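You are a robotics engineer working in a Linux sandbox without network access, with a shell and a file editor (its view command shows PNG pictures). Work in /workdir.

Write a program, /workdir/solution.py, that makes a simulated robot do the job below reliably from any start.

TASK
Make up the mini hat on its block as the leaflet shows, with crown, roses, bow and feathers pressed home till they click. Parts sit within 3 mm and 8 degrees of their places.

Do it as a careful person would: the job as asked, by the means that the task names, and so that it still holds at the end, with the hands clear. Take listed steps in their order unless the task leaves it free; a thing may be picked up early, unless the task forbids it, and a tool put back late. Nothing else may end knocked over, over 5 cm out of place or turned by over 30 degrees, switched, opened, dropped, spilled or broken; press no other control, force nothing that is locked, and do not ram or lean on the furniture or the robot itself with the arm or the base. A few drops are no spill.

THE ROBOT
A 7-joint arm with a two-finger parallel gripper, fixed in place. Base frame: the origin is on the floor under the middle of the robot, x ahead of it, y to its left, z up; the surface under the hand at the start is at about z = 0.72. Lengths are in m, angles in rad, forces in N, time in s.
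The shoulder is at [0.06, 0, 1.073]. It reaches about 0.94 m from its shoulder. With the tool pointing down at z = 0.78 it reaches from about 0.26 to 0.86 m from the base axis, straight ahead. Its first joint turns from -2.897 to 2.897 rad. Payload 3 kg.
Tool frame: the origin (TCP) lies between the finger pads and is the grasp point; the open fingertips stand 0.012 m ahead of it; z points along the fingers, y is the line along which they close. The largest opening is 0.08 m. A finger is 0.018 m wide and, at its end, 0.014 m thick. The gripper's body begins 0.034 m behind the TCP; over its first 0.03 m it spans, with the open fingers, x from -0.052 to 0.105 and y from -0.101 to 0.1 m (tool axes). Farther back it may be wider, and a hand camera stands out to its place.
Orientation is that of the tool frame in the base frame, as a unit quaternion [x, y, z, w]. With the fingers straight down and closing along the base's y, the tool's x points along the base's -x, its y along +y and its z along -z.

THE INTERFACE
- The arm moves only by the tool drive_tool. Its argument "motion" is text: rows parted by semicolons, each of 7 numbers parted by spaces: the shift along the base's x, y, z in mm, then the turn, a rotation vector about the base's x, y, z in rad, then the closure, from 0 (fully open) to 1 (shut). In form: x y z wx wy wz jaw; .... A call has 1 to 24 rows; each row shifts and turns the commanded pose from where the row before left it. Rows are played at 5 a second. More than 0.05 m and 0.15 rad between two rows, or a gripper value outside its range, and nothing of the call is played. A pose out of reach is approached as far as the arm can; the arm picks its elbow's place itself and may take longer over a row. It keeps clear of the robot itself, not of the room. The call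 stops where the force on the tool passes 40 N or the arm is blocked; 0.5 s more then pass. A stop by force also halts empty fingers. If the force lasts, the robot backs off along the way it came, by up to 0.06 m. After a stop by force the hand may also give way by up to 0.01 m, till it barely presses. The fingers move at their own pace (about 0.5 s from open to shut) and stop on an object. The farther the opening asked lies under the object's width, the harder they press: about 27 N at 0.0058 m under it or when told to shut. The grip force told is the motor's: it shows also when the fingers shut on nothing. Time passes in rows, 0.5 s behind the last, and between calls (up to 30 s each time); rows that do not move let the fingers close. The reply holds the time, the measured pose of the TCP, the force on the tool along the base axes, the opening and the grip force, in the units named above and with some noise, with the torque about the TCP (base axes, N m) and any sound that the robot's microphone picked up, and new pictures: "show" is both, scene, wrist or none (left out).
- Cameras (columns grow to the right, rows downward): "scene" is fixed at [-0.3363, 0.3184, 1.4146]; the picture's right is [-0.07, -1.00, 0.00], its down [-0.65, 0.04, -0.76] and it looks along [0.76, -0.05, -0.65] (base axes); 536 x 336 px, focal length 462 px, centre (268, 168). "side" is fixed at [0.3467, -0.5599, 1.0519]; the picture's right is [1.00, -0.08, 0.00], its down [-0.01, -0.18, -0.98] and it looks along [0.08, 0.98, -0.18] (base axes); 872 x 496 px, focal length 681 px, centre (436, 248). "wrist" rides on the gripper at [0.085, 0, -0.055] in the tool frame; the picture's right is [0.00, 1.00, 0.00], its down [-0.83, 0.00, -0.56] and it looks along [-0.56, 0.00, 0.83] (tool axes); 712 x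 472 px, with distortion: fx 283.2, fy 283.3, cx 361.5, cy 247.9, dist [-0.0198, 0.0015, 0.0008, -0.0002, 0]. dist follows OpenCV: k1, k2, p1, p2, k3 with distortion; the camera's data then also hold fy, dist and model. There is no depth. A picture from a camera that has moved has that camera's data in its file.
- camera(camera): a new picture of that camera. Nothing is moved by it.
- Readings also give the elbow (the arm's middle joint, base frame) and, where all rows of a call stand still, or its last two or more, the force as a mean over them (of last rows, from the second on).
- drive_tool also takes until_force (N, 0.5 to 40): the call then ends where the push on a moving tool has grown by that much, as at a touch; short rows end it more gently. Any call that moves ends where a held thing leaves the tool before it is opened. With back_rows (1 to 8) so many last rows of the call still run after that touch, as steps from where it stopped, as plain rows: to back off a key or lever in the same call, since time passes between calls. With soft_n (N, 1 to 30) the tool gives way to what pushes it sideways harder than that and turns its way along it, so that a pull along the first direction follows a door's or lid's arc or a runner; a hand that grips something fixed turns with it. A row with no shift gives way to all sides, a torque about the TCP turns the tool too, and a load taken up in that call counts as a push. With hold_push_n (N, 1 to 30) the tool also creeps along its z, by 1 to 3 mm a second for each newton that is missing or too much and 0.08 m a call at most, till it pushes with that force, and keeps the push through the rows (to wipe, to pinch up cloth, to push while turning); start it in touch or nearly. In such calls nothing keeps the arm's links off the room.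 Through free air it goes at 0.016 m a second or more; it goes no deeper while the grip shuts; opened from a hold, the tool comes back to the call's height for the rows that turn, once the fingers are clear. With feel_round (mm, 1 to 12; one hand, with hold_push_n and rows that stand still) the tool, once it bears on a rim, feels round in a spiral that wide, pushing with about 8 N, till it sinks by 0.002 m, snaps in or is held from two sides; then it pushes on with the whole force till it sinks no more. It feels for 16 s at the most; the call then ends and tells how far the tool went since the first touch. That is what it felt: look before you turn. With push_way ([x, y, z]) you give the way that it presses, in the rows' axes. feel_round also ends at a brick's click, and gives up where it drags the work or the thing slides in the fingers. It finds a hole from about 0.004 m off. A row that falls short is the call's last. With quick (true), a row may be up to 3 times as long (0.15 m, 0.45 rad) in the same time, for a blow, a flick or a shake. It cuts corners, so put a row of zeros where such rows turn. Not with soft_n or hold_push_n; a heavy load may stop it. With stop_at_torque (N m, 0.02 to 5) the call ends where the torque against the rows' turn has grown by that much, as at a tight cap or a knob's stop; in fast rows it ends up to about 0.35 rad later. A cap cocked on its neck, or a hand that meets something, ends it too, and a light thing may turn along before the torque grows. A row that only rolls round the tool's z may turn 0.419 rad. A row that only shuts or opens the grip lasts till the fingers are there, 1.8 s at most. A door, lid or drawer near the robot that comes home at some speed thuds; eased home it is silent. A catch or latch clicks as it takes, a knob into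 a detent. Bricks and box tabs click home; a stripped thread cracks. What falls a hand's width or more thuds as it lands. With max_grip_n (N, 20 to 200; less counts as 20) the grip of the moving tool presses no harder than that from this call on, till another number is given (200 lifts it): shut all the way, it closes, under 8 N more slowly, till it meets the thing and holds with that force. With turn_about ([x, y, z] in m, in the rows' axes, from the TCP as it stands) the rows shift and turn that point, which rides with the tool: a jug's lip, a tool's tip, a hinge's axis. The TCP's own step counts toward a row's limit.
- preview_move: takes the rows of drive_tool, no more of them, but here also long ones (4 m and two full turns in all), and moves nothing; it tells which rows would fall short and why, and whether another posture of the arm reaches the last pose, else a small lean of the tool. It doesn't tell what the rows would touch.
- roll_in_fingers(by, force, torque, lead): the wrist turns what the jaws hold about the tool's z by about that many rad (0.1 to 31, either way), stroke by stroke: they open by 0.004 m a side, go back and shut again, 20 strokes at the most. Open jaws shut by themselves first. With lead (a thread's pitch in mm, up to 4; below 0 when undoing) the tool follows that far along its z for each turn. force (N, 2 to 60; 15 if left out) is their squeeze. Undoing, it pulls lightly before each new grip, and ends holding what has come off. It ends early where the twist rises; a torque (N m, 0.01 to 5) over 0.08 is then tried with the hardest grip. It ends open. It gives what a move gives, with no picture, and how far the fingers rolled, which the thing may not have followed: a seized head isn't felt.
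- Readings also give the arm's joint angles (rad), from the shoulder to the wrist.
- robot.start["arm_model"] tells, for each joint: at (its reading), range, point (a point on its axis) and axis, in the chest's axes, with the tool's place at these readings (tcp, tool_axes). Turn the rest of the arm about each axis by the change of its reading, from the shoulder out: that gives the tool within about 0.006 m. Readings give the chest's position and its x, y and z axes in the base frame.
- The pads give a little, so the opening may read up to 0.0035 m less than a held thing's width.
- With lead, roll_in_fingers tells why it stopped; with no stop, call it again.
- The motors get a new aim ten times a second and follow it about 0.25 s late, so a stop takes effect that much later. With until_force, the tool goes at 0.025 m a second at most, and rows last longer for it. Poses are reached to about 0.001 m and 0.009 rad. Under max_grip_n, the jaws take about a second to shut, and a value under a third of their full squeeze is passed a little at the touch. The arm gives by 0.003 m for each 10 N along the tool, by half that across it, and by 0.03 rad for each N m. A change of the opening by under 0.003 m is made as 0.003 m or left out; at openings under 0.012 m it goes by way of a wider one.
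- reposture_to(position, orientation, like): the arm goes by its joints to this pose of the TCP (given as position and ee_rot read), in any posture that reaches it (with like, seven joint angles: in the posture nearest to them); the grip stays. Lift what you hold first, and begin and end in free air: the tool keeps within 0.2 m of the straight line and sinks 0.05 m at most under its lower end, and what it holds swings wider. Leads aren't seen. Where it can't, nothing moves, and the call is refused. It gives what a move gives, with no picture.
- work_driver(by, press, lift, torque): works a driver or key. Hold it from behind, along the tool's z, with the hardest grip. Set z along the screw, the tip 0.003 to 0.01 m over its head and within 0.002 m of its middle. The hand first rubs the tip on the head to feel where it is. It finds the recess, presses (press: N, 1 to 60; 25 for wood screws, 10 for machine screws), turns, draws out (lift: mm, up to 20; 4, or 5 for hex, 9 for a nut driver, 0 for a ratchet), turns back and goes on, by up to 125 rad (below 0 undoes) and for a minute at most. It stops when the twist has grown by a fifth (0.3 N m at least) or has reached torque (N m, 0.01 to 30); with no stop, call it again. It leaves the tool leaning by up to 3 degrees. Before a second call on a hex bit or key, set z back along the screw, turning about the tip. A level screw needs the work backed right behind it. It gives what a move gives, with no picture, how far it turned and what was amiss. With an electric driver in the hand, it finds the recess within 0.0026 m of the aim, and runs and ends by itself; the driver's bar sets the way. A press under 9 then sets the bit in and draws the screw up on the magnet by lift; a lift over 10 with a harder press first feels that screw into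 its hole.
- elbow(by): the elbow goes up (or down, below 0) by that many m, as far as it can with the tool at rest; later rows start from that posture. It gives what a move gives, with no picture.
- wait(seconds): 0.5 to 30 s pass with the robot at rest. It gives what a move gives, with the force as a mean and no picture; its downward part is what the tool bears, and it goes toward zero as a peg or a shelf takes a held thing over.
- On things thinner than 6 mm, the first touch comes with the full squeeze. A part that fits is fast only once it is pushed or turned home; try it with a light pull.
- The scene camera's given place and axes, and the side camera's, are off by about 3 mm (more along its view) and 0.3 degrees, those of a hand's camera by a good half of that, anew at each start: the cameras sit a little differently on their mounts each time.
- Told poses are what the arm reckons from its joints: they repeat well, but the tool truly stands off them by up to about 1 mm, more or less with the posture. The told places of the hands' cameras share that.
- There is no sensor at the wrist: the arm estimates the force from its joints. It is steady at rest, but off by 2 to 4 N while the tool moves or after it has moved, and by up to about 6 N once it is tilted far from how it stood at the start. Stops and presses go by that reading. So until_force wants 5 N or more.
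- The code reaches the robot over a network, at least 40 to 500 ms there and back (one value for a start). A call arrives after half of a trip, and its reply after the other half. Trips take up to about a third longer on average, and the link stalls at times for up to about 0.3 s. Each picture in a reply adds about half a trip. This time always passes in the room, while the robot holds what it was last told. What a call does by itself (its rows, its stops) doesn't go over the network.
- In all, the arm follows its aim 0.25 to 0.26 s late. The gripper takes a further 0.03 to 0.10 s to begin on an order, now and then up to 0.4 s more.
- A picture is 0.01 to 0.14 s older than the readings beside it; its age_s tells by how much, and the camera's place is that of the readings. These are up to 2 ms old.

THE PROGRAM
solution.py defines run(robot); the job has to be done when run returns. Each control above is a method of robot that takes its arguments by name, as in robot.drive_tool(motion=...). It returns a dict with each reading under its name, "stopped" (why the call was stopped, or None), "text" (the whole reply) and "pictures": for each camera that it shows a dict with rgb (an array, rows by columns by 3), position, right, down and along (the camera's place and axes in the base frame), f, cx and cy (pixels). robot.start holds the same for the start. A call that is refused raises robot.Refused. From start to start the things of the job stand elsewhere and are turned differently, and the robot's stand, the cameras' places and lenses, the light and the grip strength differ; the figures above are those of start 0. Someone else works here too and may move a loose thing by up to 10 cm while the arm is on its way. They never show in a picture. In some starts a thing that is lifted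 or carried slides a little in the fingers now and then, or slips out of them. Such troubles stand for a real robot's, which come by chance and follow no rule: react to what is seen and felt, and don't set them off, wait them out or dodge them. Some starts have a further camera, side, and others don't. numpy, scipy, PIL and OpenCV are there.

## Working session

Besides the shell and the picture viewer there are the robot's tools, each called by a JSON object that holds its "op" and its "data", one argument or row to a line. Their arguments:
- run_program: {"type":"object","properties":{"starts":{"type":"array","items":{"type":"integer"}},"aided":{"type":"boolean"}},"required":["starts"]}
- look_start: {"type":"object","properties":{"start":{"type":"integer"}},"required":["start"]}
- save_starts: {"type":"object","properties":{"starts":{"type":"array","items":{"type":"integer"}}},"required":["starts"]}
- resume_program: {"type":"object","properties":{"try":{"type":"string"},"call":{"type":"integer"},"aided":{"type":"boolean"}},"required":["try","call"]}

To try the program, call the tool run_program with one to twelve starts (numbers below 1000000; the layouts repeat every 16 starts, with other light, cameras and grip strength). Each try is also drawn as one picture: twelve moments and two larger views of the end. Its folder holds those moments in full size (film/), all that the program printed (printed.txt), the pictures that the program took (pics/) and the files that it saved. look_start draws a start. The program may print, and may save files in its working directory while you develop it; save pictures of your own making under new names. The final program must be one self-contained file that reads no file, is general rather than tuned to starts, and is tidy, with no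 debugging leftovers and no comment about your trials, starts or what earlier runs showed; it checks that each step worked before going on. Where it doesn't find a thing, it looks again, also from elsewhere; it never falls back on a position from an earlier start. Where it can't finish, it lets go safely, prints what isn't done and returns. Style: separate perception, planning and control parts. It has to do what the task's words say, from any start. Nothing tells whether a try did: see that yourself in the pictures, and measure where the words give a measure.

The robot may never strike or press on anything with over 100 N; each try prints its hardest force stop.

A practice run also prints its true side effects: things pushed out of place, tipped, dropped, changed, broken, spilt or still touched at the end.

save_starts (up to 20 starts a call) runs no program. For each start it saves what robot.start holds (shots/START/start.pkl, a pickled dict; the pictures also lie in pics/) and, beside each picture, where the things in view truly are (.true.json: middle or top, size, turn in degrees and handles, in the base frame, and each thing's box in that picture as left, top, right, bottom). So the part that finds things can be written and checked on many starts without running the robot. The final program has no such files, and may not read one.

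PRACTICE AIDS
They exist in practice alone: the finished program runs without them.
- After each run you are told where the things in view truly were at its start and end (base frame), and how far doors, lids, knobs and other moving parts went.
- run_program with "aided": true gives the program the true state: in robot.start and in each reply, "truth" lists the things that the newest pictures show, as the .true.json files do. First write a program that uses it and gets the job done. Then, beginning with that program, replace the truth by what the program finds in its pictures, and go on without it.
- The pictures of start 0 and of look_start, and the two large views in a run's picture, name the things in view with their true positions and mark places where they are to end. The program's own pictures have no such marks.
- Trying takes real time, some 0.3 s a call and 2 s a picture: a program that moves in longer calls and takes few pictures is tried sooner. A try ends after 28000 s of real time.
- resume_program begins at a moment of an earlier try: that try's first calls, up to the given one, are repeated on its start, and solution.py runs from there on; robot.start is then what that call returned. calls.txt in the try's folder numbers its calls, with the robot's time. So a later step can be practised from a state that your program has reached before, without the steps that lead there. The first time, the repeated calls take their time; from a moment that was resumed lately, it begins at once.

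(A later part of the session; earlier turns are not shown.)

```bash
cd /workdir && ls && wc -l src/*.py && cat mk.sh && cat src/40_search.py
```

```text
__pycache__
base.py
brief.py
dev.py
dump.py
ed.py
geo.py
lg.sh
mk.sh
mont.py
par.sh
pics
runs
sh.py
shots
solution.py
src
start0
tmp
   129 src/00_head.py
   182 src/10_models.py
   184 src/20_views.py
   118 src/30_fit.py
   367 src/40_search.py
   315 src/50_plan.py
   109 src/60_control.py
   342 src/70_job.py
     6 src/t_48.py
    20 src/t_body.py
    34 src/t_dev.py
    31 src/t_drop.py
     9 src/t_hand.py
    18 src/t_inject.py
    10 src/t_jam.py
    22 src/t_near.py
    18 src/t_phys1.py
    22 src/t_phys2.py
    18 src/t_phys3.py
    13 src/t_phys4.py
    22 src/t_pin5.py
    14 src/t_post.py
    21 src/t_reach.py
    23 src/t_reach2.py
    14 src/t_shift.py
     8 src/t_stuck.py
    19 src/t_stuck2.py
    21 src/t_survey.py
    82 src/z_trace.py
  2191 total
#!/bin/bash
cd /workdir; cat src/[0-9]*.py > solution.py; [ "$1" = clean ] || cat src/z_trace.py >> solution.py; python -m py_compile solution.py


# ======================================================================================
# Perception: finding the parts, and whatever else stands about
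# ======================================================================================

CELL = 3 * MM
HUNCH, FAIR, SURE = 0.2, 0.36, 0.52     # merits of a fit: worth a look, enough where a part is expected, enough anywhere


def resting(part, rest, yaw, place, floor=TABLE_Z):
    """Pose of a part that lies on a level floor, with its first piece over the place."""
    axes = turn(UP * yaw) @ rest
    position = np.array([*place[:2], 0]) - axes @ part.pieces[0].middle
    position[2] = floor - (part.corners @ axes[2]).min()
    return pose(position, axes)


def likeness_at(views, colour, points, others=(), floor=TABLE_Z, unseen=0.0):
    """Likeness of a table of points to a colour, in the views where nothing hides them; nearer views count more."""
    total, weight = unseen, 1.0
    for view in views:
        pixels = view.project(points)
        share = sample(view.uncovered(others, floor), pixels) / np.linalg.norm(points - view.camera[:3, 3], axis=-1) ** 4
        total, weight = total + share * view.likeness(colour, pixels), weight + share
    return (total / weight).astype(np.float32)


def response(likeness, part, frame):
    """For each cell, by how much the likeness within the part's plan exceeds that on its brightest side."""
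    half = int(part.radius / CELL) + 18
    plan = np.zeros((2 * half + 1,) * 2, np.uint8)
    for piece in part.pieces:
        if piece.colour == part.pieces[0].colour:
            cells = (apply(frame, piece.corners)[:, :2] / CELL + half).round().astype(np.int32)
            cv2.fillConvexPoly(plan, cv2.convexHull(cells), 1)
    border = cv2.dilate(plan, cv2.getStructuringElement(cv2.MORPH_ELLIPSE, (11, 11))) - cv2.dilate(plan, np.ones((3, 3)))
    smear = max(np.ptp(apply(frame, part.pieces[0].corners)[:, 2]) - 0.018, MM) / 2.5
    sides = np.floor(np.arctan2(*(np.indices(plan.shape) - half)) / (60 * DEG)) % 6
    inside, *outside = (cv2.filter2D(likeness, -1, cv2.GaussianBlur(area / area.sum(), (0, 0), smear / CELL))
                        for area in [plan] + [border * (sides == side) for side in range(6)])
    return inside - 0.4 * (np.max(outside, 0) + np.mean(outside, 0))


def yaws_of(part, axes, step=15 * DEG):
    """The turns about the vertical that tell apart the poses of a part that leans like those axes."""
    period = part.period if abs(axes[2, 2]) > np.cos(5 * DEG) else 2 * np.pi
    return np.arange(0, max(period - 1e-6, 1e-6), step)


def likely_poses(part, rest, views, others, centre, radius, floor, vacant):
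    """The poses at which the views show most of the part's colour in the part's shape."""
    frames = [resting(part, rest, yaw, (0, 0), floor) for yaw in yaws_of(part, rest, (6 if part is RACK else 45) * DEG)]
    ticks = np.arange(-radius - part.radius, radius + part.radius, CELL)
    height = apply(frames[0], part.pieces[0].middle)[2]
    points = np.stack(np.meshgrid(centre[0] + ticks, centre[1] + ticks, height), -1)[:, :, 0]
    likeness = likeness_at(views, part.pieces[0].colour, points, others, floor)
    likeness = cv2.morphologyEx(likeness, cv2.MORPH_CLOSE, np.ones((int(0.15 * part.radius / CELL) * 2 + 1,) * 2))
    responses = np.array([response(likeness, part, frame) for frame in frames])
    best = responses.max(0)
    peaks = np.argwhere((best == cv2.dilate(best, np.ones((11, 11)))) & (best > 0.1))
    peaks = sorted((at for at in map(tuple, peaks) if vacant(points[at])), key=lambda at: -best[at])
    return [shifted(frames[responses[:, at[0], at[1]].argmax()], points[at] * (1, 1, 0))
            for at in peaks[:6] if best[at] > 0.4 * best[peaks[0]]]


def best_views(part, frame, views, others, count=3):
    """The views that show most of the part's outline."""
    def worth(view):
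        return len(outline(part, frame, view, others)[0]) / np.linalg.norm(view.camera[:3, 3] - frame[:3, 3])
    return sorted(views, key=worth, reverse=True)[:count]


def likely_turns(part, frame, views, others):
    """The pose turned about the vertical in all ways, or, if it has marks like the brim's sockets, onto their colours."""
    centre = apply(frame, part.pieces[0].middle)
    marks = [piece for piece in part.pieces if piece.colour in COLOURS and np.linalg.norm(piece.middle[:2]) > 0.04]
    turns = [upright(centre, yaw) @ pose(-centre) @ frame for yaw in yaws_of(part, frame, (2 if marks else 15) * DEG)]
    if not marks:
        return turns
    agreement = sum(likeness_at(views, mark.colour, np.array([apply(turned, mark.core()) for turned in turns]),
                                others, frame[2, 3], unseen=0.3).mean(1) for mark in marks)
    return [turns[np.argmax(agreement)]]


def best_of(part, starts, views, others, shift):
    """The best fit from rough poses that may be off by shift mm, at any turn about the vertical."""
    def level_fit(start, seen_in, shift, about):
        about *= len(yaws_of(part, start)) > 1
        return fit(part, start, seen_in, spread(shift, shift, about_z=about), others, pivot=pivot)

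    pivot, close, best = part.pieces[0].middle, min(shift, 1.5), Fit(np.eye(4))
    for start in starts:
        seen_in = best_views(part, start, views, others)
        rough = level_fit(start, seen_in, shift, 4).pose
        turned = max((level_fit(frame, seen_in, close, 7) for frame in likely_turns(part, rough, views, others)),
                     key=Fit.merit)
        for doubt in (close, max(close, shift / 2)):
            found = level_fit(turned.pose, seen_in, doubt, 3)
            found.support *= min(1, found.seen / 60)
            best = max(best, found, key=Fit.merit)
        if best.merit() > SURE + 0.15:
            break
    return best


def matched_points(left, right):
    """Points in space that two views from side by side agree on."""
    base = right.camera[:3, 3] - left.camera[:3, 3]
    down = unit(np.cross(left.camera[:3, 2] + right.camera[:3, 2], base))
    focal, (columns, rows) = left.focal[0], np.meshgrid(np.arange(-430, 430), np.arange(-240, 240))
    rays = np.dstack([columns / focal, rows / focal, np.ones(rows.shape)]) @ [unit(base), down, np.cross(unit(base), down)]
    images, free = [], []
    for view in (left, right):
        pixels = view.project(view.camera[:3, 3] + rays).astype(np.float32)
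        images.append(cv2.remap(cv2.GaussianBlur(view.rgb, (0, 0), 0.8), pixels, None, cv2.INTER_LINEAR,
                                borderMode=cv2.BORDER_REPLICATE))
        free.append(cv2.erode(sample(view.free(), pixels), np.ones((11, 11))) > 0.5)
    matcher = cv2.StereoSGBM_create(0, 160, 5, P1=600, P2=2400, disp12MaxDiff=1, uniquenessRatio=15,
                                    speckleWindowSize=60, speckleRange=1)
    disparity = matcher.compute(*images) / 16
    texture = cv2.blur(np.abs(cv2.Sobel(images[0].mean(2), -1, 1, 0)) / 8, (3, 3))
    row, column = np.nonzero((disparity > 10) & free[0] & (texture > 2))
    disparity = disparity[row, column]
    points = left.camera[:3, 3] + rays[row, column] * (focal * np.linalg.norm(base) / disparity)[:, None]
    return points[free[1][row, np.maximum(column - disparity.round().astype(int), 0)]]


def raised_points(views):
    """Points over the table on which at least two pairs of neighbouring views agree."""
    clouds = []
    for left, right in zip(views, views[1:]):
        if left.camera[:3, 2] @ right.camera[:3, 2] > np.cos(20 * DEG):
            points = matched_points(left, right)
            clouds.append(thinned(points[abs(points[:, 2] - TABLE_Z - 0.17) < 0.158], 3 * MM))
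    points = np.vstack([np.zeros((0, 3)), *clouds])
    votes = sum(cKDTree(cloud).query(points, distance_upper_bound=8 * MM)[0] < 1 for cloud in clouds)
    return points[votes >= 2]


def flattened(points):
    """The points, with those about the largest sloping plane (the leaflet) moved onto it."""
    tall, best = points[points[:, 2] > TABLE_Z + 0.05], []
    for first, second, third in np.random.default_rng(0).choice(tall, (300, 3)) if len(tall) else ():
        normal = unit(np.cross(second - first, third - first))
        if 0.3 < abs(normal[2]) < 0.9:
            best = max(best, tall[abs((tall - first) @ normal) < 4 * MM], key=len)
    if len(best) < 300:
        return points
    normal = np.linalg.svd(best - best.mean(0), full_matrices=False)[2][2]
    level, off = unit(np.cross(normal, UP)), (points - best.mean(0)) @ normal
    low, high = np.percentile(best @ level, (1, 99))
    onto = (abs(off) < 0.025) & (points @ level > low - 0.02) & (points @ level < high + 0.02)
    points = points - np.outer(off * onto, normal)
    return points[points[:, 2] > TABLE_Z]


def clutter_of(points, known):
    """The points that belong to no known thing, smoothed, with the gaps in their surface closed."""
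    points = points[cKDTree(known).query(points, distance_upper_bound=0.02)[0] > 1]
    points = points[cKDTree(points[points[:, 2] > TABLE_Z + 0.028]).query(points)[0] < 0.02]
    points = flattened(points)
    groups = cKDTree(points).query_ball_point(thinned(points, 5 * MM), 0.012)
    points = thinned(np.array([points[group].mean(0) for group in groups if len(group) >= 8]).reshape(-1, 3), 5 * MM)
    points = points[cKDTree(points).query_ball_point(points, 0.02, return_length=True) >= 6]
    cell, half = 8 * MM, 160
    heights = np.zeros((2 * half + 1,) * 2, np.float32)
    np.maximum.at(heights, tuple((points[:, :2] / cell).round().astype(int).clip(-half, half).T + half), points[:, 2])
    closed = cv2.morphologyEx(heights, cv2.MORPH_CLOSE, np.ones((5, 5)))
    gaps = (closed > 0) & (heights == 0)
    return np.vstack([points, np.c_[(np.argwhere(gaps) - half) * cell, closed[gaps] - cell]])


def held_pose(part, in_hand, handle, view):
    """Pose of a held part in the tool frame; it counts as having slid down only if that fits clearly better."""
    def fitted(sunk, doubt, axes):
        return fit(part, shifted(start, -UP * sunk), [view], doubt, (), axes, handle.middle)

    start, closing = view.tool @ in_hand, view.tool[:3, 1]
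    level = unit(np.cross(closing, UP))
    downhill = np.c_[level, closing, np.cross(level, closing)]
    plainness = np.linalg.norm(np.cross(UP, unit(apply(start, handle.middle) - view.camera[:3, 3])))
    best = fitted(0, spread(0.8, 0.4, 0.4, 0.5, 0.7, 3 if part is PIN else 1), view.tool[:3, :3])
    for sunk in np.arange(0, part.corners[:, 2].max() - handle.middle[2] + 0.014, 0.007):
        if sunk == 0 or best.merit() < SURE:
            slid = fitted(sunk, spread(0.6, 0.4, 3 * plainness ** 2 + 0.3, 2, 8, 3), downhill)
            if slid.merit() > max(best.merit() + 0.15, SURE * (sunk > 0)):
                best = slid
    return inverse(view.tool) @ best.pose


class World:
    """Where the things are, as far as the pictures have told."""

    def __init__(self):
        self.poses = {}
        self.seated = []                    # the parts that are on the hat
        self.raised = np.zeros((0, 3))      # points over the table, of known things and others
        self.clutter = np.zeros((0, 3))
        self.on_table = []                  # points known to lie on the table
        self.hunches = {}                   # places of doubtful finds

    def others(self, part):
        return [(other, frame) for other, frame in self.poses.items() if other is not part]

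    def skins(self, without=None):
        return np.vstack([np.zeros((1, 3))] + [apply(frame, part.skin) for part, frame in self.others(without)])

    def note(self, part, frame):
        """Takes a new pose over; the hat moves as a whole, and the rack with what stands in it."""
        if part in self.poses and (part in (BLOCK, RACK) or part in self.seated):
            if part is RACK and frame[:3, 0] @ self.poses[RACK][:3, 0] < 0:
                frame = frame @ upright((0, 0, 0), np.pi)   # it looks the same both ways round
            change = frame @ inverse(self.poses[part])
            for other in [p for p in TRIMMINGS if self.in_rack(p)] if part is RACK else [BLOCK, *self.seated]:
                self.poses[other] = change @ self.poses[other]
        self.poses[part] = frame

    def holes(self):
        return apply(self.poses[RACK], np.array(RACK_HOLES) * MM) if RACK in self.poses else np.zeros((0, 3))

    def free_holes(self, part):
        return [hole for hole in self.holes() if part in TRIMMINGS
                and all(np.linalg.norm(hole - frame[:3, 3]) > 0.02 for _, frame in self.others(part))]

    def hole_at(self, frame):
        return next((hole for hole in self.holes() if near(frame, pose(hole), 6 * MM, np.inf)), None)

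    def in_rack(self, part):
        return part in self.poses and self.hole_at(self.poses[part]) is not None

    def seat(self, part):
        base, seat = seat_of(part)
        return self.poses[base] @ seat

    def map_table(self, views, centre):
        """Starts afresh with the large things that lie on the table, and with whatever else stands there."""
        self.poses = {part: self.poses[part] for part in [BLOCK, *self.seated] if self.seated}
        self.clutter, self.hunches = np.zeros((0, 3)), {}
        self.add((RACK, BLOCK, BRIM, CROWN, BAND), views, centre)
        self.on_table += [point for part, frame in self.poses.items() for point in apply(frame, part.corners)]
        self.raised = raised_points(views)
        self.clutter = clutter_of(self.raised, self.skins())

    def add_small_parts(self, views, centre):
        self.add(FEATHERS, views, centre)
        for feather in filter(self.in_rack, FEATHERS):
            # Only the feathers show which way round the rack stands.
            if self.poses[feather][:3, 0] @ self.poses[RACK][:3, 0] < 0:
                self.poses[RACK] = self.poses[RACK] @ upright((0, 0, 0), np.pi)
        self.add(TRIMMINGS, views, centre)
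        self.clutter = clutter_of(self.raised, self.skins())
        self.add([PIN], views, centre)

    def add(self, parts, views, centre):
        for part in parts:
            if part not in self.poses:
                found = self.search(part, views, centre, 0.55)
                if found.merit() > FAIR:
                    self.poses[part] = found.pose
                if HUNCH < found.merit() < SURE and not self.in_rack(part):
                    self.hunches[part] = apply(found.pose, part.middle)

    def find_hat(self, views, centre):
        """Looks for the brim on its block, with all that sits on it."""
        before = self.poses[BRIM]
        pieces = [Piece(piece.colour, apply(inverse(before) @ self.poses[part], piece.corners) / MM)
                  for part in self.seated for piece in part.pieces]
        hat = Part('hat', pieces, BRIM.rings, period=BRIM.period)
        others = [(part, frame) for part, frame in self.others(BLOCK) if part not in self.seated]
        starts = likely_poses(hat, np.eye(3), views, others, centre, 0.2, before[2, 3],
                              lambda point: np.linalg.norm(point - before[:3, 3]) < 0.15)
        found = best_of(hat, starts, views, others, 10)
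        # Hidden sockets leave the turn in doubt; then the hat more likely has only been pushed aside.
        pushed = fit(hat, pose(found.pose[:3, 3], before[:3, :3]), views, spread(2, 2, about_z=4), others)
        if pushed.merit() > found.merit() - 0.08:
            found = pushed
        if found.merit() > FAIR:
            self.note(BRIM, found.pose)
        return found.merit() > FAIR

    def find_again(self, part, views, centre):
        """Looks round centre for a part that may have been moved or have fallen; True if it is found."""
        if self.seated and part in (BLOCK, *self.seated):
            return self.find_hat(views, centre)
        if part in TRIMMINGS and RACK in self.poses and np.linalg.norm(self.poses[RACK][:3, 3] - centre) < 0.15:
            if not self.confirm(RACK, views):
                self.find_again(RACK, views, centre)
        found = self.search(part, views, centre, 0.2)
        if found.merit() < SURE and part not in (BLOCK, RACK):
            found = max(found, *self.search_fallen(part, views, centre), key=Fit.merit)
        expected = np.vstack([self.holes(), self.poses.get(part, np.eye(4))[:3, 3]])
        anywhere = (FAIR + SURE) / 2 if part in TRIMMINGS else SURE
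        if found.merit() < (FAIR if np.linalg.norm(expected - found.pose[:3, 3], axis=1).min() < 0.015 else anywhere):
            if found.merit() > FAIR:
                self.hunches[part] = apply(found.pose, part.middle)
            return False
        self.note(part, found.pose)
        return True

    def search(self, part, views, centre, radius):
        """Looks for a part as it is laid out: a trimming in the holes of the rack, anything else on the table."""
        if part in TRIMMINGS:
            return self.search_rack(part, views)
        return self.search_top(part, part.rests[0], None, views, centre, radius)

    def search_fallen(self, part, views, centre):
        """The best fits of a part that has dropped into its seat, or any way up onto the table or a larger thing."""
        if seat_of(part)[0] in (BLOCK, *self.seated) and BLOCK in self.poses:
            yield best_of(part, [self.seat(part)], views, self.others(part), 1.5)
        for under in (None, RACK, BRIM, CROWN):
            if under is None or under in self.poses and under.radius > part.radius:
                for rest in part.rests:
                    yield self.search_top(part, rest, under, views, centre, 0.2)

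    def search_top(self, part, rest, under, views, centre, radius):
        """Looks round centre for a part that rests in a given way on a thing's top, or on the table."""
        def vacant(point):
            covered = plan.query(point[:2])[0] < 5 * MM
            return covered == bool(under) and 0.26 < np.linalg.norm((point - SHOULDER)[:2]) < 0.95

        others = self.others(part)
        plan = cKDTree((apply(self.poses[under], under.skin) if under else np.vstack([self.skins(part), self.clutter]))[:, :2])
        floor = self.poses[under][2, 3] + under.pieces[0].corners[:, 2].max() if under else TABLE_Z
        starts = likely_poses(part, rest, views, others, centre, radius, floor, vacant)
        return best_of(part, starts, views, others, max(6, 160 * part.radius))

    def search_rack(self, part, views):
        piece, others = part.pieces[0], self.others(part)
        starts = [upright(hole, yaw_of(self.poses[RACK])) for hole in self.free_holes(part)]
        starts.sort(key=lambda start: -likeness_at(views, piece.colour, apply(start, piece.core())[None]).mean())
        return best_of(part, starts[:2], views, others, 1.5)

    def sighted(self, part, start, views, shift, rise):
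        """The pose of a part that should be within some mm of start; None if the views don't bear that out."""
        about = 3 * (len(yaws_of(part, start)) > 1)
        found = Fit(start)
        for wider in (1, 3):
            if found.merit() < SURE:
                doubt = spread(shift * wider, shift * wider, rise, about_z=about * wider ** 0.5)
                other = fit(part, start, views, doubt, self.others(part), pivot=part.pieces[0].middle)
                found = other if other.merit() > found.merit() + 0.05 else found
        # Close up, shade and gloss spoil the colours of small parts; plain parts have to show a clear outline.
        support, colour = (0.39, 0.45) if part is BRIM else (0.39, 0.15) if part in (PIN, *TRIMMINGS) else (0.49, 0.3)
        return found.pose if found.support * min(1, found.seen / 25) > support and found.colour > colour else None

    def confirm(self, part, views):
        """Brings a pose up to date from close views; False if the part isn't about there."""
        # In the shallow view onto the seated crown, an error of height would pass for a large one of place.
        rise = 1.5 if part is CROWN and part in self.seated else 0.0 if part is RACK else 0.4
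        found = self.sighted(part, self.poses[part], views, 2, rise)
        if found is not None:
            self.note(part, found)
        return found is not None

    def confirm_seated(self, part, views):
        """Whether a part that was let go at its seat now sits there."""
        base, seat = seat_of(part)[0], self.seat(part)
        found = self.sighted(part, shifted(self.poses[part], UP * (seat - self.poses[part])[2, 3]), views, 0.8, 3)
        off = np.full(3, np.inf) if found is None else (found - seat)[:3, 3]
        if abs(off[2]) < 3 * MM and np.linalg.norm(off) < 0.012:
            # The large parts show where the block has been pushed to.
            pushed = off * (1, 1, 0) * (part in (BRIM, CROWN, BAND))
            self.note(base, shifted(self.poses[base], pushed))
            self.poses[part] = shifted(found, pushed - off)
            self.seated.append(part)
        return part in self.seated
```

```bash
cd /workdir && cat tmp/alt.py && cat tmp/sl3.py
```

```text
PA,PB=[float(x) for x in os.environ.get('PEN','0.1,0.15').split(',')]
def held_pose(part, in_hand, handle, view):
    def fitted(sunk, doubt, axes):
        return fit(shown, shifted(start, -UP * sunk), [view], doubt, (), axes, handle.middle)
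    shown = Part(part.name, [p for p in part.pieces if p.colour != 'vane']) if handle.width < 5 * MM else part
    start, closing = view.tool @ in_hand, view.tool[:3, 1]
    level = unit(np.cross(closing, UP))
    downhill = np.c_[level, closing, np.cross(level, closing)]
    plainness = np.linalg.norm(np.cross(UP, unit(apply(start, handle.middle) - view.camera[:3, 3])))
    best = fitted(0, spread(0.8, 0.4, 0.4, 0.5, 0.7, 3 if part is PIN else 1), view.tool[:3, :3])
    C=[(best.merit(),best)]
    for sunk in np.arange(0, part.corners[:, 2].max() - handle.middle[2] + 0.014, 0.005):
        if sunk < 0.012 or max(m for m,_ in C) < SURE:
            f = fitted(sunk, spread(0.4, 0.4, 2.5 * plainness ** 2 + 0.3, 0.5, 0.7, 1), downhill)
            if f.merit() > SURE*0.8 or sunk==0: C.append((f.merit()-PA,f))
    f=fitted(0, spread(0.6, 0.4, 3 * plainness ** 2 + 0.3, 2, 8, 3), downhill)
    C.append((f.merit()-PB,f))
    return inverse(view.tool) @ max(C,key=lambda c:c[0])[1].pose
import sys; sys.path.insert(0,'/workdir')
from dev import *
if os.path.exists('/workdir/tmp/alt.py'): exec(open('/workdir/tmp/alt.py').read())
names=sys.argv[1].split(','); step=int(sys.argv[2]) if len(sys.argv)>2 else 1
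V=[]
for d in sorted(glob.glob('/workdir/runs/03[359]_start*')+glob.glob('/workdir/runs/043_start*')):
    run=os.path.basename(d)
    if run in ('043_start119','035_start60'): continue
    prev=None
    for c in calls(run):
        D=pickle.load(open(f'{d}/v{c:03d}.pkl','rb')); h=D.get('held')
        if h and h==prev and any(n in h for n in names) and tilt_of(pose(axes=np.array([D['picture'][k] for k in ('right','down','along')]).T)@inverse(CAMERA_MOUNT)@D['in_hand'])<0.2: V.append((run,c))
        prev=h
V=V[::step]; R={}
for run,c in V:
    v=load(run,c); part=P[v.d['held']]; h=part.handles[v.d['handle']]; tip=np.array([0,0,part.corners[:,2].min()])
    true=v.tool@v.d['in_hand']
    for s in (0,2,4,6,9,13):
        r=v.tool@held_pose(part,inverse(v.tool)@shifted(true,UP*s*MM),h,v)
        e=(apply(r,tip)-apply(true,tip))*1000
        R.setdefault(s,[]).append((np.linalg.norm(e[:2]),e[2]))
print(names,len(V))
for s,L in R.items():
    L=np.array(L); print('slide',s,'xy med %.1f p90 %.1f max %.1f'%(np.median(L[:,0]),np.percentile(L[:,0],90),L[:,0].max()),'| z med %.1f range %.1f %.1f'%(np.median(L[:,1]),L[:,1].min(),L[:,1].max()),'| bad',np.sum((L[:,0]>2.5)|(abs(L[:,1])>5)))
```

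```bash
cd /workdir && cat src/00_head.py src/10_models.py
```

```text
"""Makes up the mini hat on its block, in the order of the leaflet.

Sections: poses and part models, perception, planning, control, the job.
Lengths are in m, angles in rad, poses are 4x4 matrices in the base frame.
"""
import copy
from contextlib import suppress
from dataclasses import dataclass, field

import cv2
import numpy as np
from scipy.ndimage import gaussian_filter1d, minimum_filter1d
from scipy.spatial import ConvexHull, cKDTree
from scipy.spatial.transform import Rotation

MM = 0.001
DEG = np.pi / 180
TABLE_Z = 0.72
UP = np.array([0.0, 0.0, 1.0])
SHOULDER = np.array([0.06, 0.0, 1.073])
FINGERS_DOWN = np.diag([-1.0, 1.0, -1.0])


class Trouble(Exception):
    """A step did not work out."""


class Missed(Trouble):
    """The held part has not gone into its place."""


class Hopeless(Exception):
    """Trying again would not help."""


# ======================================================================================
# Poses
# ======================================================================================

def turn(vector):
    return Rotation.from_rotvec(vector).as_matrix()


def rotvec(matrix):
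    return Rotation.from_matrix(matrix).as_rotvec()


def pose(position=(0, 0, 0), axes=None):
    result = np.eye(4)
    result[:3, 3] = position
    if axes is not None:
        result[:3, :3] = axes
    return result


def upright(position, yaw=0.0):
    return pose(position, turn(UP * yaw))


def inverse(frame):
    return pose(-frame[:3, 3] @ frame[:3, :3], frame[:3, :3].T)


def apply(frame, points):
    return np.asarray(points) @ frame[:3, :3].T + frame[:3, 3]


def shifted(frame, shift):
    return pose(frame[:3, 3] + shift, frame[:3, :3])


def unit(vector):
    return vector / np.maximum(np.linalg.norm(vector, axis=-1, keepdims=True), 1e-12)


def heading(angle):
    return np.array([np.cos(angle), np.sin(angle), 0.0])


def wrap(angle, low=-np.pi):
    return (angle - low) % (2 * np.pi) + low


def swing(start, end):
    """Rotation vector of the shortest turn from one direction to another."""
    normal = np.cross(start, end)
    return unit(normal) * np.arctan2(np.linalg.norm(normal), start @ end)


def near(frame, other, distance, angle):
    return (np.linalg.norm((frame - other)[:3, 3]) < distance
            and np.linalg.norm(rotvec(frame[:3, :3] @ other[:3, :3].T)) < angle)


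def yaw_of(frame):
    axes = turn(swing(frame[:3, 2], UP)) @ frame[:3, :3]
    return np.arctan2(axes[1, 0], axes[0, 0])


def tilt_of(frame):
    return np.arccos(np.clip(frame[2, 2], -1, 1))


def bearing(point):
    """Direction from the shoulder to a point, seen from above."""
    return np.arctan2(point[1] - SHOULDER[1], point[0] - SHOULDER[0])


def tool_axes(yaw, lean=(0, 0, 0)):
    """Fingers down, turned by yaw about the vertical, then leaned by a rotation vector."""
    return turn(lean) @ turn(UP * yaw) @ FINGERS_DOWN


def tool_angles(tool):
    """Inverse of tool_axes; the yaw is unwrapped to the range that the last joint covers."""
    lean = swing(-UP, tool[:3, 2])
    axes = turn(-lean) @ tool[:3, :3] @ FINGERS_DOWN
    outward = bearing(tool[:3, 3])
    return outward + wrap(np.arctan2(axes[1, 0], axes[0, 0]) - outward, -2.355), lean


def glide(start, end, step, turn_step=0.135):
    """Tool poses after start up to end: a straight line that turns the way the wrist can."""
    (yaw0, lean0), (yaw1, lean1) = tool_angles(start), tool_angles(end)
    shift = end[:3, 3] - start[:3, 3]
    angle = np.hypot(yaw1 - yaw0, np.linalg.norm(lean1 - lean0))
    count = int(max(1, np.ceil(np.linalg.norm(shift) / step), np.ceil(angle / turn_step)))
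    return [pose(start[:3, 3] + shift * s, tool_axes(yaw0 + (yaw1 - yaw0) * s, lean0 + (lean1 - lean0) * s))
            for s in np.arange(1, count + 1) / count]


# ======================================================================================
# Shapes of the parts and of the hand (given in mm, kept in m)
# ======================================================================================

class Piece:
    """A convex solid of one colour."""

    def __init__(self, colour, corners):
        self.colour = colour
        self.corners = np.array(corners, float) * MM
        self.hull = ConvexHull(self.corners)
        self.planes = np.unique(self.hull.equations.round(6), axis=0)
        self.middle = self.corners.mean(0)
        self.radius = np.linalg.norm(self.corners - self.middle, axis=1).max()

    def entry(self, eye, ends, grow=0.0):
        """Share of the way from eye to each end at which the ray enters; inf where it misses."""
        result = np.full(len(ends), np.inf)
        near = np.linalg.norm(np.cross(unit(ends - eye), self.middle - eye), axis=1) < self.radius + 2 * grow
        height = self.planes[:, :3] @ eye + self.planes[:, 3] - grow
        rate = (ends[near] - eye) @ self.planes[:, :3].T + 1e-15
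        crossing = -height / rate
        enter = np.where(rate < 0, crossing, 0).max(1)
        result[near] = np.where(enter < np.where(rate > 0, crossing, np.inf).min(1), enter, np.inf)
        return result

    def core(self):
        """Points well inside."""
        return 0.6 * self.corners + 0.4 * self.middle

    def skin(self, spacing):
        """Points spread over the surface."""
        faces = self.corners[self.hull.simplices]
        areas = np.linalg.norm(np.cross(faces[:, 1] - faces[:, 0], faces[:, 2] - faces[:, 0]), axis=1) / 2
        faces = np.repeat(faces, np.ceil(5 * areas / spacing ** 2).astype(int), axis=0)
        weights = np.random.default_rng(0).dirichlet((1, 1, 1), len(faces))
        return np.vstack([self.corners, np.einsum('ij,ijk->ik', weights, faces)])


@dataclass
class Handle:
    """A place where the fingers can close on a part."""
    middle: tuple
    width: float
    spins: range = range(0, 360, 15)    # the closing lines that it offers, in degrees from the part's y
    skew: int = 0       # for a part that lies on its side: degrees by which the closing line is off square to it
    slant: int = 0      # degrees by which the fingers had better be pitched
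    cost: float = 0.0
    seats: bool = True  # False if it only serves to lay the part down another way

    def __post_init__(self):
        self.middle, self.width = np.array(self.middle) * MM, self.width * MM


@dataclass(eq=False)
class Part:
    name: str
    pieces: list
    rings: list = field(default_factory=list)   # circles on top faces: x, y, z, radius
    handles: list = field(default_factory=list)
    rests: tuple = ((0, 0),)                    # ways of lying, the usual one first: leans about x and y in degrees
    period: float = 0.0                         # turn about z that leaves it unchanged; 0 if round
    lead: float = 0.0                           # how far it travels into or onto its seat
    drop: float = 0.0                           # how much of that it slides by its own weight
    clicks: bool = False

    def __post_init__(self):
        self.rests = [turn(np.array([*leans, 0]) * DEG) for leans in self.rests]
        self.corners = np.vstack([piece.corners for piece in self.pieces])
        self.middle = (self.corners.min(0) + self.corners.max(0)) / 2
        self.radius = np.linalg.norm(self.corners - self.middle, axis=1).max()
        spacing = 2.5 * MM if self.radius < 0.06 else 4 * MM
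        self.skin = thinned(np.vstack([piece.skin(spacing) for piece in self.pieces]), spacing)


def thinned(points, spacing):
    """The first point of each cell of a grid."""
    return points[np.unique(np.floor(points / spacing), axis=0, return_index=True)[1]]


def circle(x, y, z, radius, count):
    angles = np.arange(count) * 2 * np.pi / count
    return np.c_[x + radius * np.cos(angles), y + radius * np.sin(angles), np.full(count, z)]


def lathe(colour, profile, x=0.0, y=0.0):
    sides = int(np.clip(8 * np.sqrt(max(radius for radius, _ in profile)), 12, 72))
    return Piece(colour, np.vstack([circle(x, y, z, radius, sides) for radius, z in profile]))


def box(colour, xs, ys, zs):
    return Piece(colour, [(x, y, z) for x in xs for y in ys for z in zs])


def tube(colour, inner, outer, height, count=24):
    angles = np.arange(count + 1) * 2 * np.pi / count
    return [Piece(colour, [heading(a) * r + UP * z for a in ends for r in (inner, outer) for z in (0, height)])
            for ends in zip(angles, angles[1:])]


def stem():
    return lathe('green', [(1.2, -9), (1.8, -8), (1.8, 0)])


def make_rose(colour):
    bloom = lathe(colour, [(8.5, 3.5), (12.6, 7), (13.7, 14), (11.3, 16.8), (4.5, 19)])
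    return Part(colour + ' rose', [bloom, lathe('green', [(4.5, 0), (5, 3.5)]), stem()],
                handles=[Handle((0, 0, 11), 27)], rests=((0, 0), (0, 52), (0, 90), (0, 105), (0, 180)), lead=9 * MM, clicks=True)


def make_bow():
    sections = [(4, 2.9, 4.8, 12.4), (14, 5.5, 2.5, 16.6), (16.6, 4, 4.1, 16.1)]
    wings = [Piece('blue', [(side * x, y, z) for x, half, *zs in sections for y in (-half, half) for z in zs])
             for side in (-1, 1)]
    knot = lathe('blue', [(4, 0), (5.6, 3), (5.6, 13), (4, 16.3)])
    return Part('bow', [knot, *wings, stem()], handles=[Handle((0, 0, 9), 12, (0, 180)), *[Handle((0, y, 10), 33, (90, 270), cost=1, seats=False) for y in (-2, 2)]],
                rests=((0, 0), (0, 38), (90, 0), (0, 90), (105, 0), (0, 180)), period=np.pi, lead=9 * MM, clicks=True)


def make_feather(name):
    blades = [[(-2.5, 16), (2.2, 16), (-6.5, 30), (6.5, 30), (-8.2, 48), (13.6, 48)],
              [(-8.2, 48), (13.6, 48), (-6.3, 64), (20, 64), (0.7, 73), (22.8, 73), (8.7, 78), (21, 78), (16.5, 79.3)]]
    vane = [Piece('vane', [(x, y, z) for x, z in blade for y in (-0.2, 0.2)]) for blade in blades]
    ferrule = lathe('brass', [(5.5, 0), (5.5, 11.5), (5.2, 14.3), (3, 16.2)])
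    return Part(name, [ferrule, *vane, stem()], handles=[Handle((3, 0, 52), 3, (0, 180)), Handle((5, 0, 62), 3, (0, 180), cost=0.4),
                *[Handle((0, y, 11), 11, (90, 270) if y else (0, 180), cost=1, seats=False) for y in (-2, 0, 2)]],
                rests=((94, 0), (-94, 0), (0, 77)), period=2 * np.pi, lead=9 * MM, clicks=True)


SOCKETS = {name: heading(angle * DEG)[:2] * 52 for name, angle in (
    ('red rose', 195), ('pink rose', 245), ('yellow rose', 295), ('bow', 345),
    ('left feather', 145), ('right feather', 35))}
RACK_HOLES = [(x, y, 44) for x in (-30, 30) for y in (-90, -30, 30, 90)]

BLOCK = Part('block', [lathe('brown', [(62, 20.7), (62, 28)]), lathe('black', [(61.5, 0), (61.5, 8.4)]),
                       lathe('brown', [(17.5, 28), (17.5, 49), (12.5, 58)])], rings=[(0, 0, 58.1, 3.28)])
RACK = Part('rack', [box('wood', (-55, 55), (-115, 115), (0, 44))], period=np.pi)
BRIM = Part('brim', [lathe('straw', [(75.3, 3.4), (75.3, 3.6)]), lathe('any', [(80, 0), (80, 3.4)]),
                     lathe('straw', [(22, 3.5), (22, 15), (20.5, 18.4)]),
                     *[lathe('green', [(5.45, 3.5), (5.45, 14.3)], *at) for at in SOCKETS.values()]],
            rings=[(0, 0, 18.4, 18.1), *[(*at, 14.3, 2.37) for at in SOCKETS.values()]],
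            handles=[Handle((0, 0, 11), 44), *[Handle((*at, 11.5), 11, cost=1.5, seats=False) for at in SOCKETS.values()]], period=2 * np.pi, lead=30 * MM)
# Pads that are upright on the crown's thin wall can wedge in it, so it is held aslant.
CROWN = Part('crown', [lathe('straw', [(25.5, 0), (25.5, 42.2), (22.2, 46)])],
             rings=[(0, 0, 46.1, 4.5), (0, 0, 46.1, 2.0)], handles=[Handle((0, 0, 31), 51, slant=18)], 
             rests=((0, 0), (0, 90), (0, 180)), lead=26.5 * MM, clicks=True)
BAND = Part('band', tube('purple', 26.65, 29.3, 13.3), handles=[Handle((0, 0, 7), 58.5)], lead=45 * MM)
PIN = Part('pin', [lathe('pearl', [(4, -10), (6.3, -6), (7.5, -1), (7.3, 2.5), (5.8, 6.5), (3.5, 9), (1, 10)]),
                   lathe('steel', [(0.6, -45), (1.25, -44), (1.25, -10)])],
           handles=[Handle((0, 0, 0), 15 + abs(skew) / 30, range(0, 360, 6), skew, cost=(skew / 40) ** 2, seats=not skew)
                    for skew in (0, 20, -20, 38, -38, 52, -52, 63, -63, 72, -72, 79, -79)],
           rests=((0, 81.5),), lead=35 * MM, drop=5 * MM)
ROSES = [make_rose(colour) for colour in ('red', 'pink', 'yellow')]
BOW = make_bow()
FEATHERS = [make_feather(name) for name in ('left feather', 'right feather')]
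TRIMMINGS = [*ROSES, BOW, *FEATHERS]


def seat_of(part):
    """The thing that a part goes on, and the part's pose there."""
    if part is BRIM:
        return BLOCK, pose(UP * 28 * MM)
    if part is PIN:
        return CROWN, pose(UP * 56 * MM)
    if part in TRIMMINGS:
        return BRIM, pose(np.array([*SOCKETS[part.name], 14.3]) * MM)
    return BRIM, pose(UP * (3.5 if part is CROWN else 4) * MM)


def finger_boxes(gap):
    """Lowest and highest corners of the boxes round both fingers, in tool axes."""
    inner = gap / 2 / MM
    right = [((-9.5, inner, -8), (9.5, inner + 15.5, 12.5)), ((-11, inner + 1, -34), (11, inner + 27, -8))]
    left = [((low[0], -high[1], low[2]), (high[0], -low[1], high[2])) for low, high in right]
    return np.array(right + left) * MM


BODY_BOXES = np.array([((-22, -102, -60), (22, 102, -34)), ((-29, -104, -130), (29, 104, -60)),
                       ((-52, -22, -100), (-22, 22, -47)), ((22, -17, -110), (108, 17, -48)),
                       ((-60, -60, -290), (60, 60, -110))]) * MM
```

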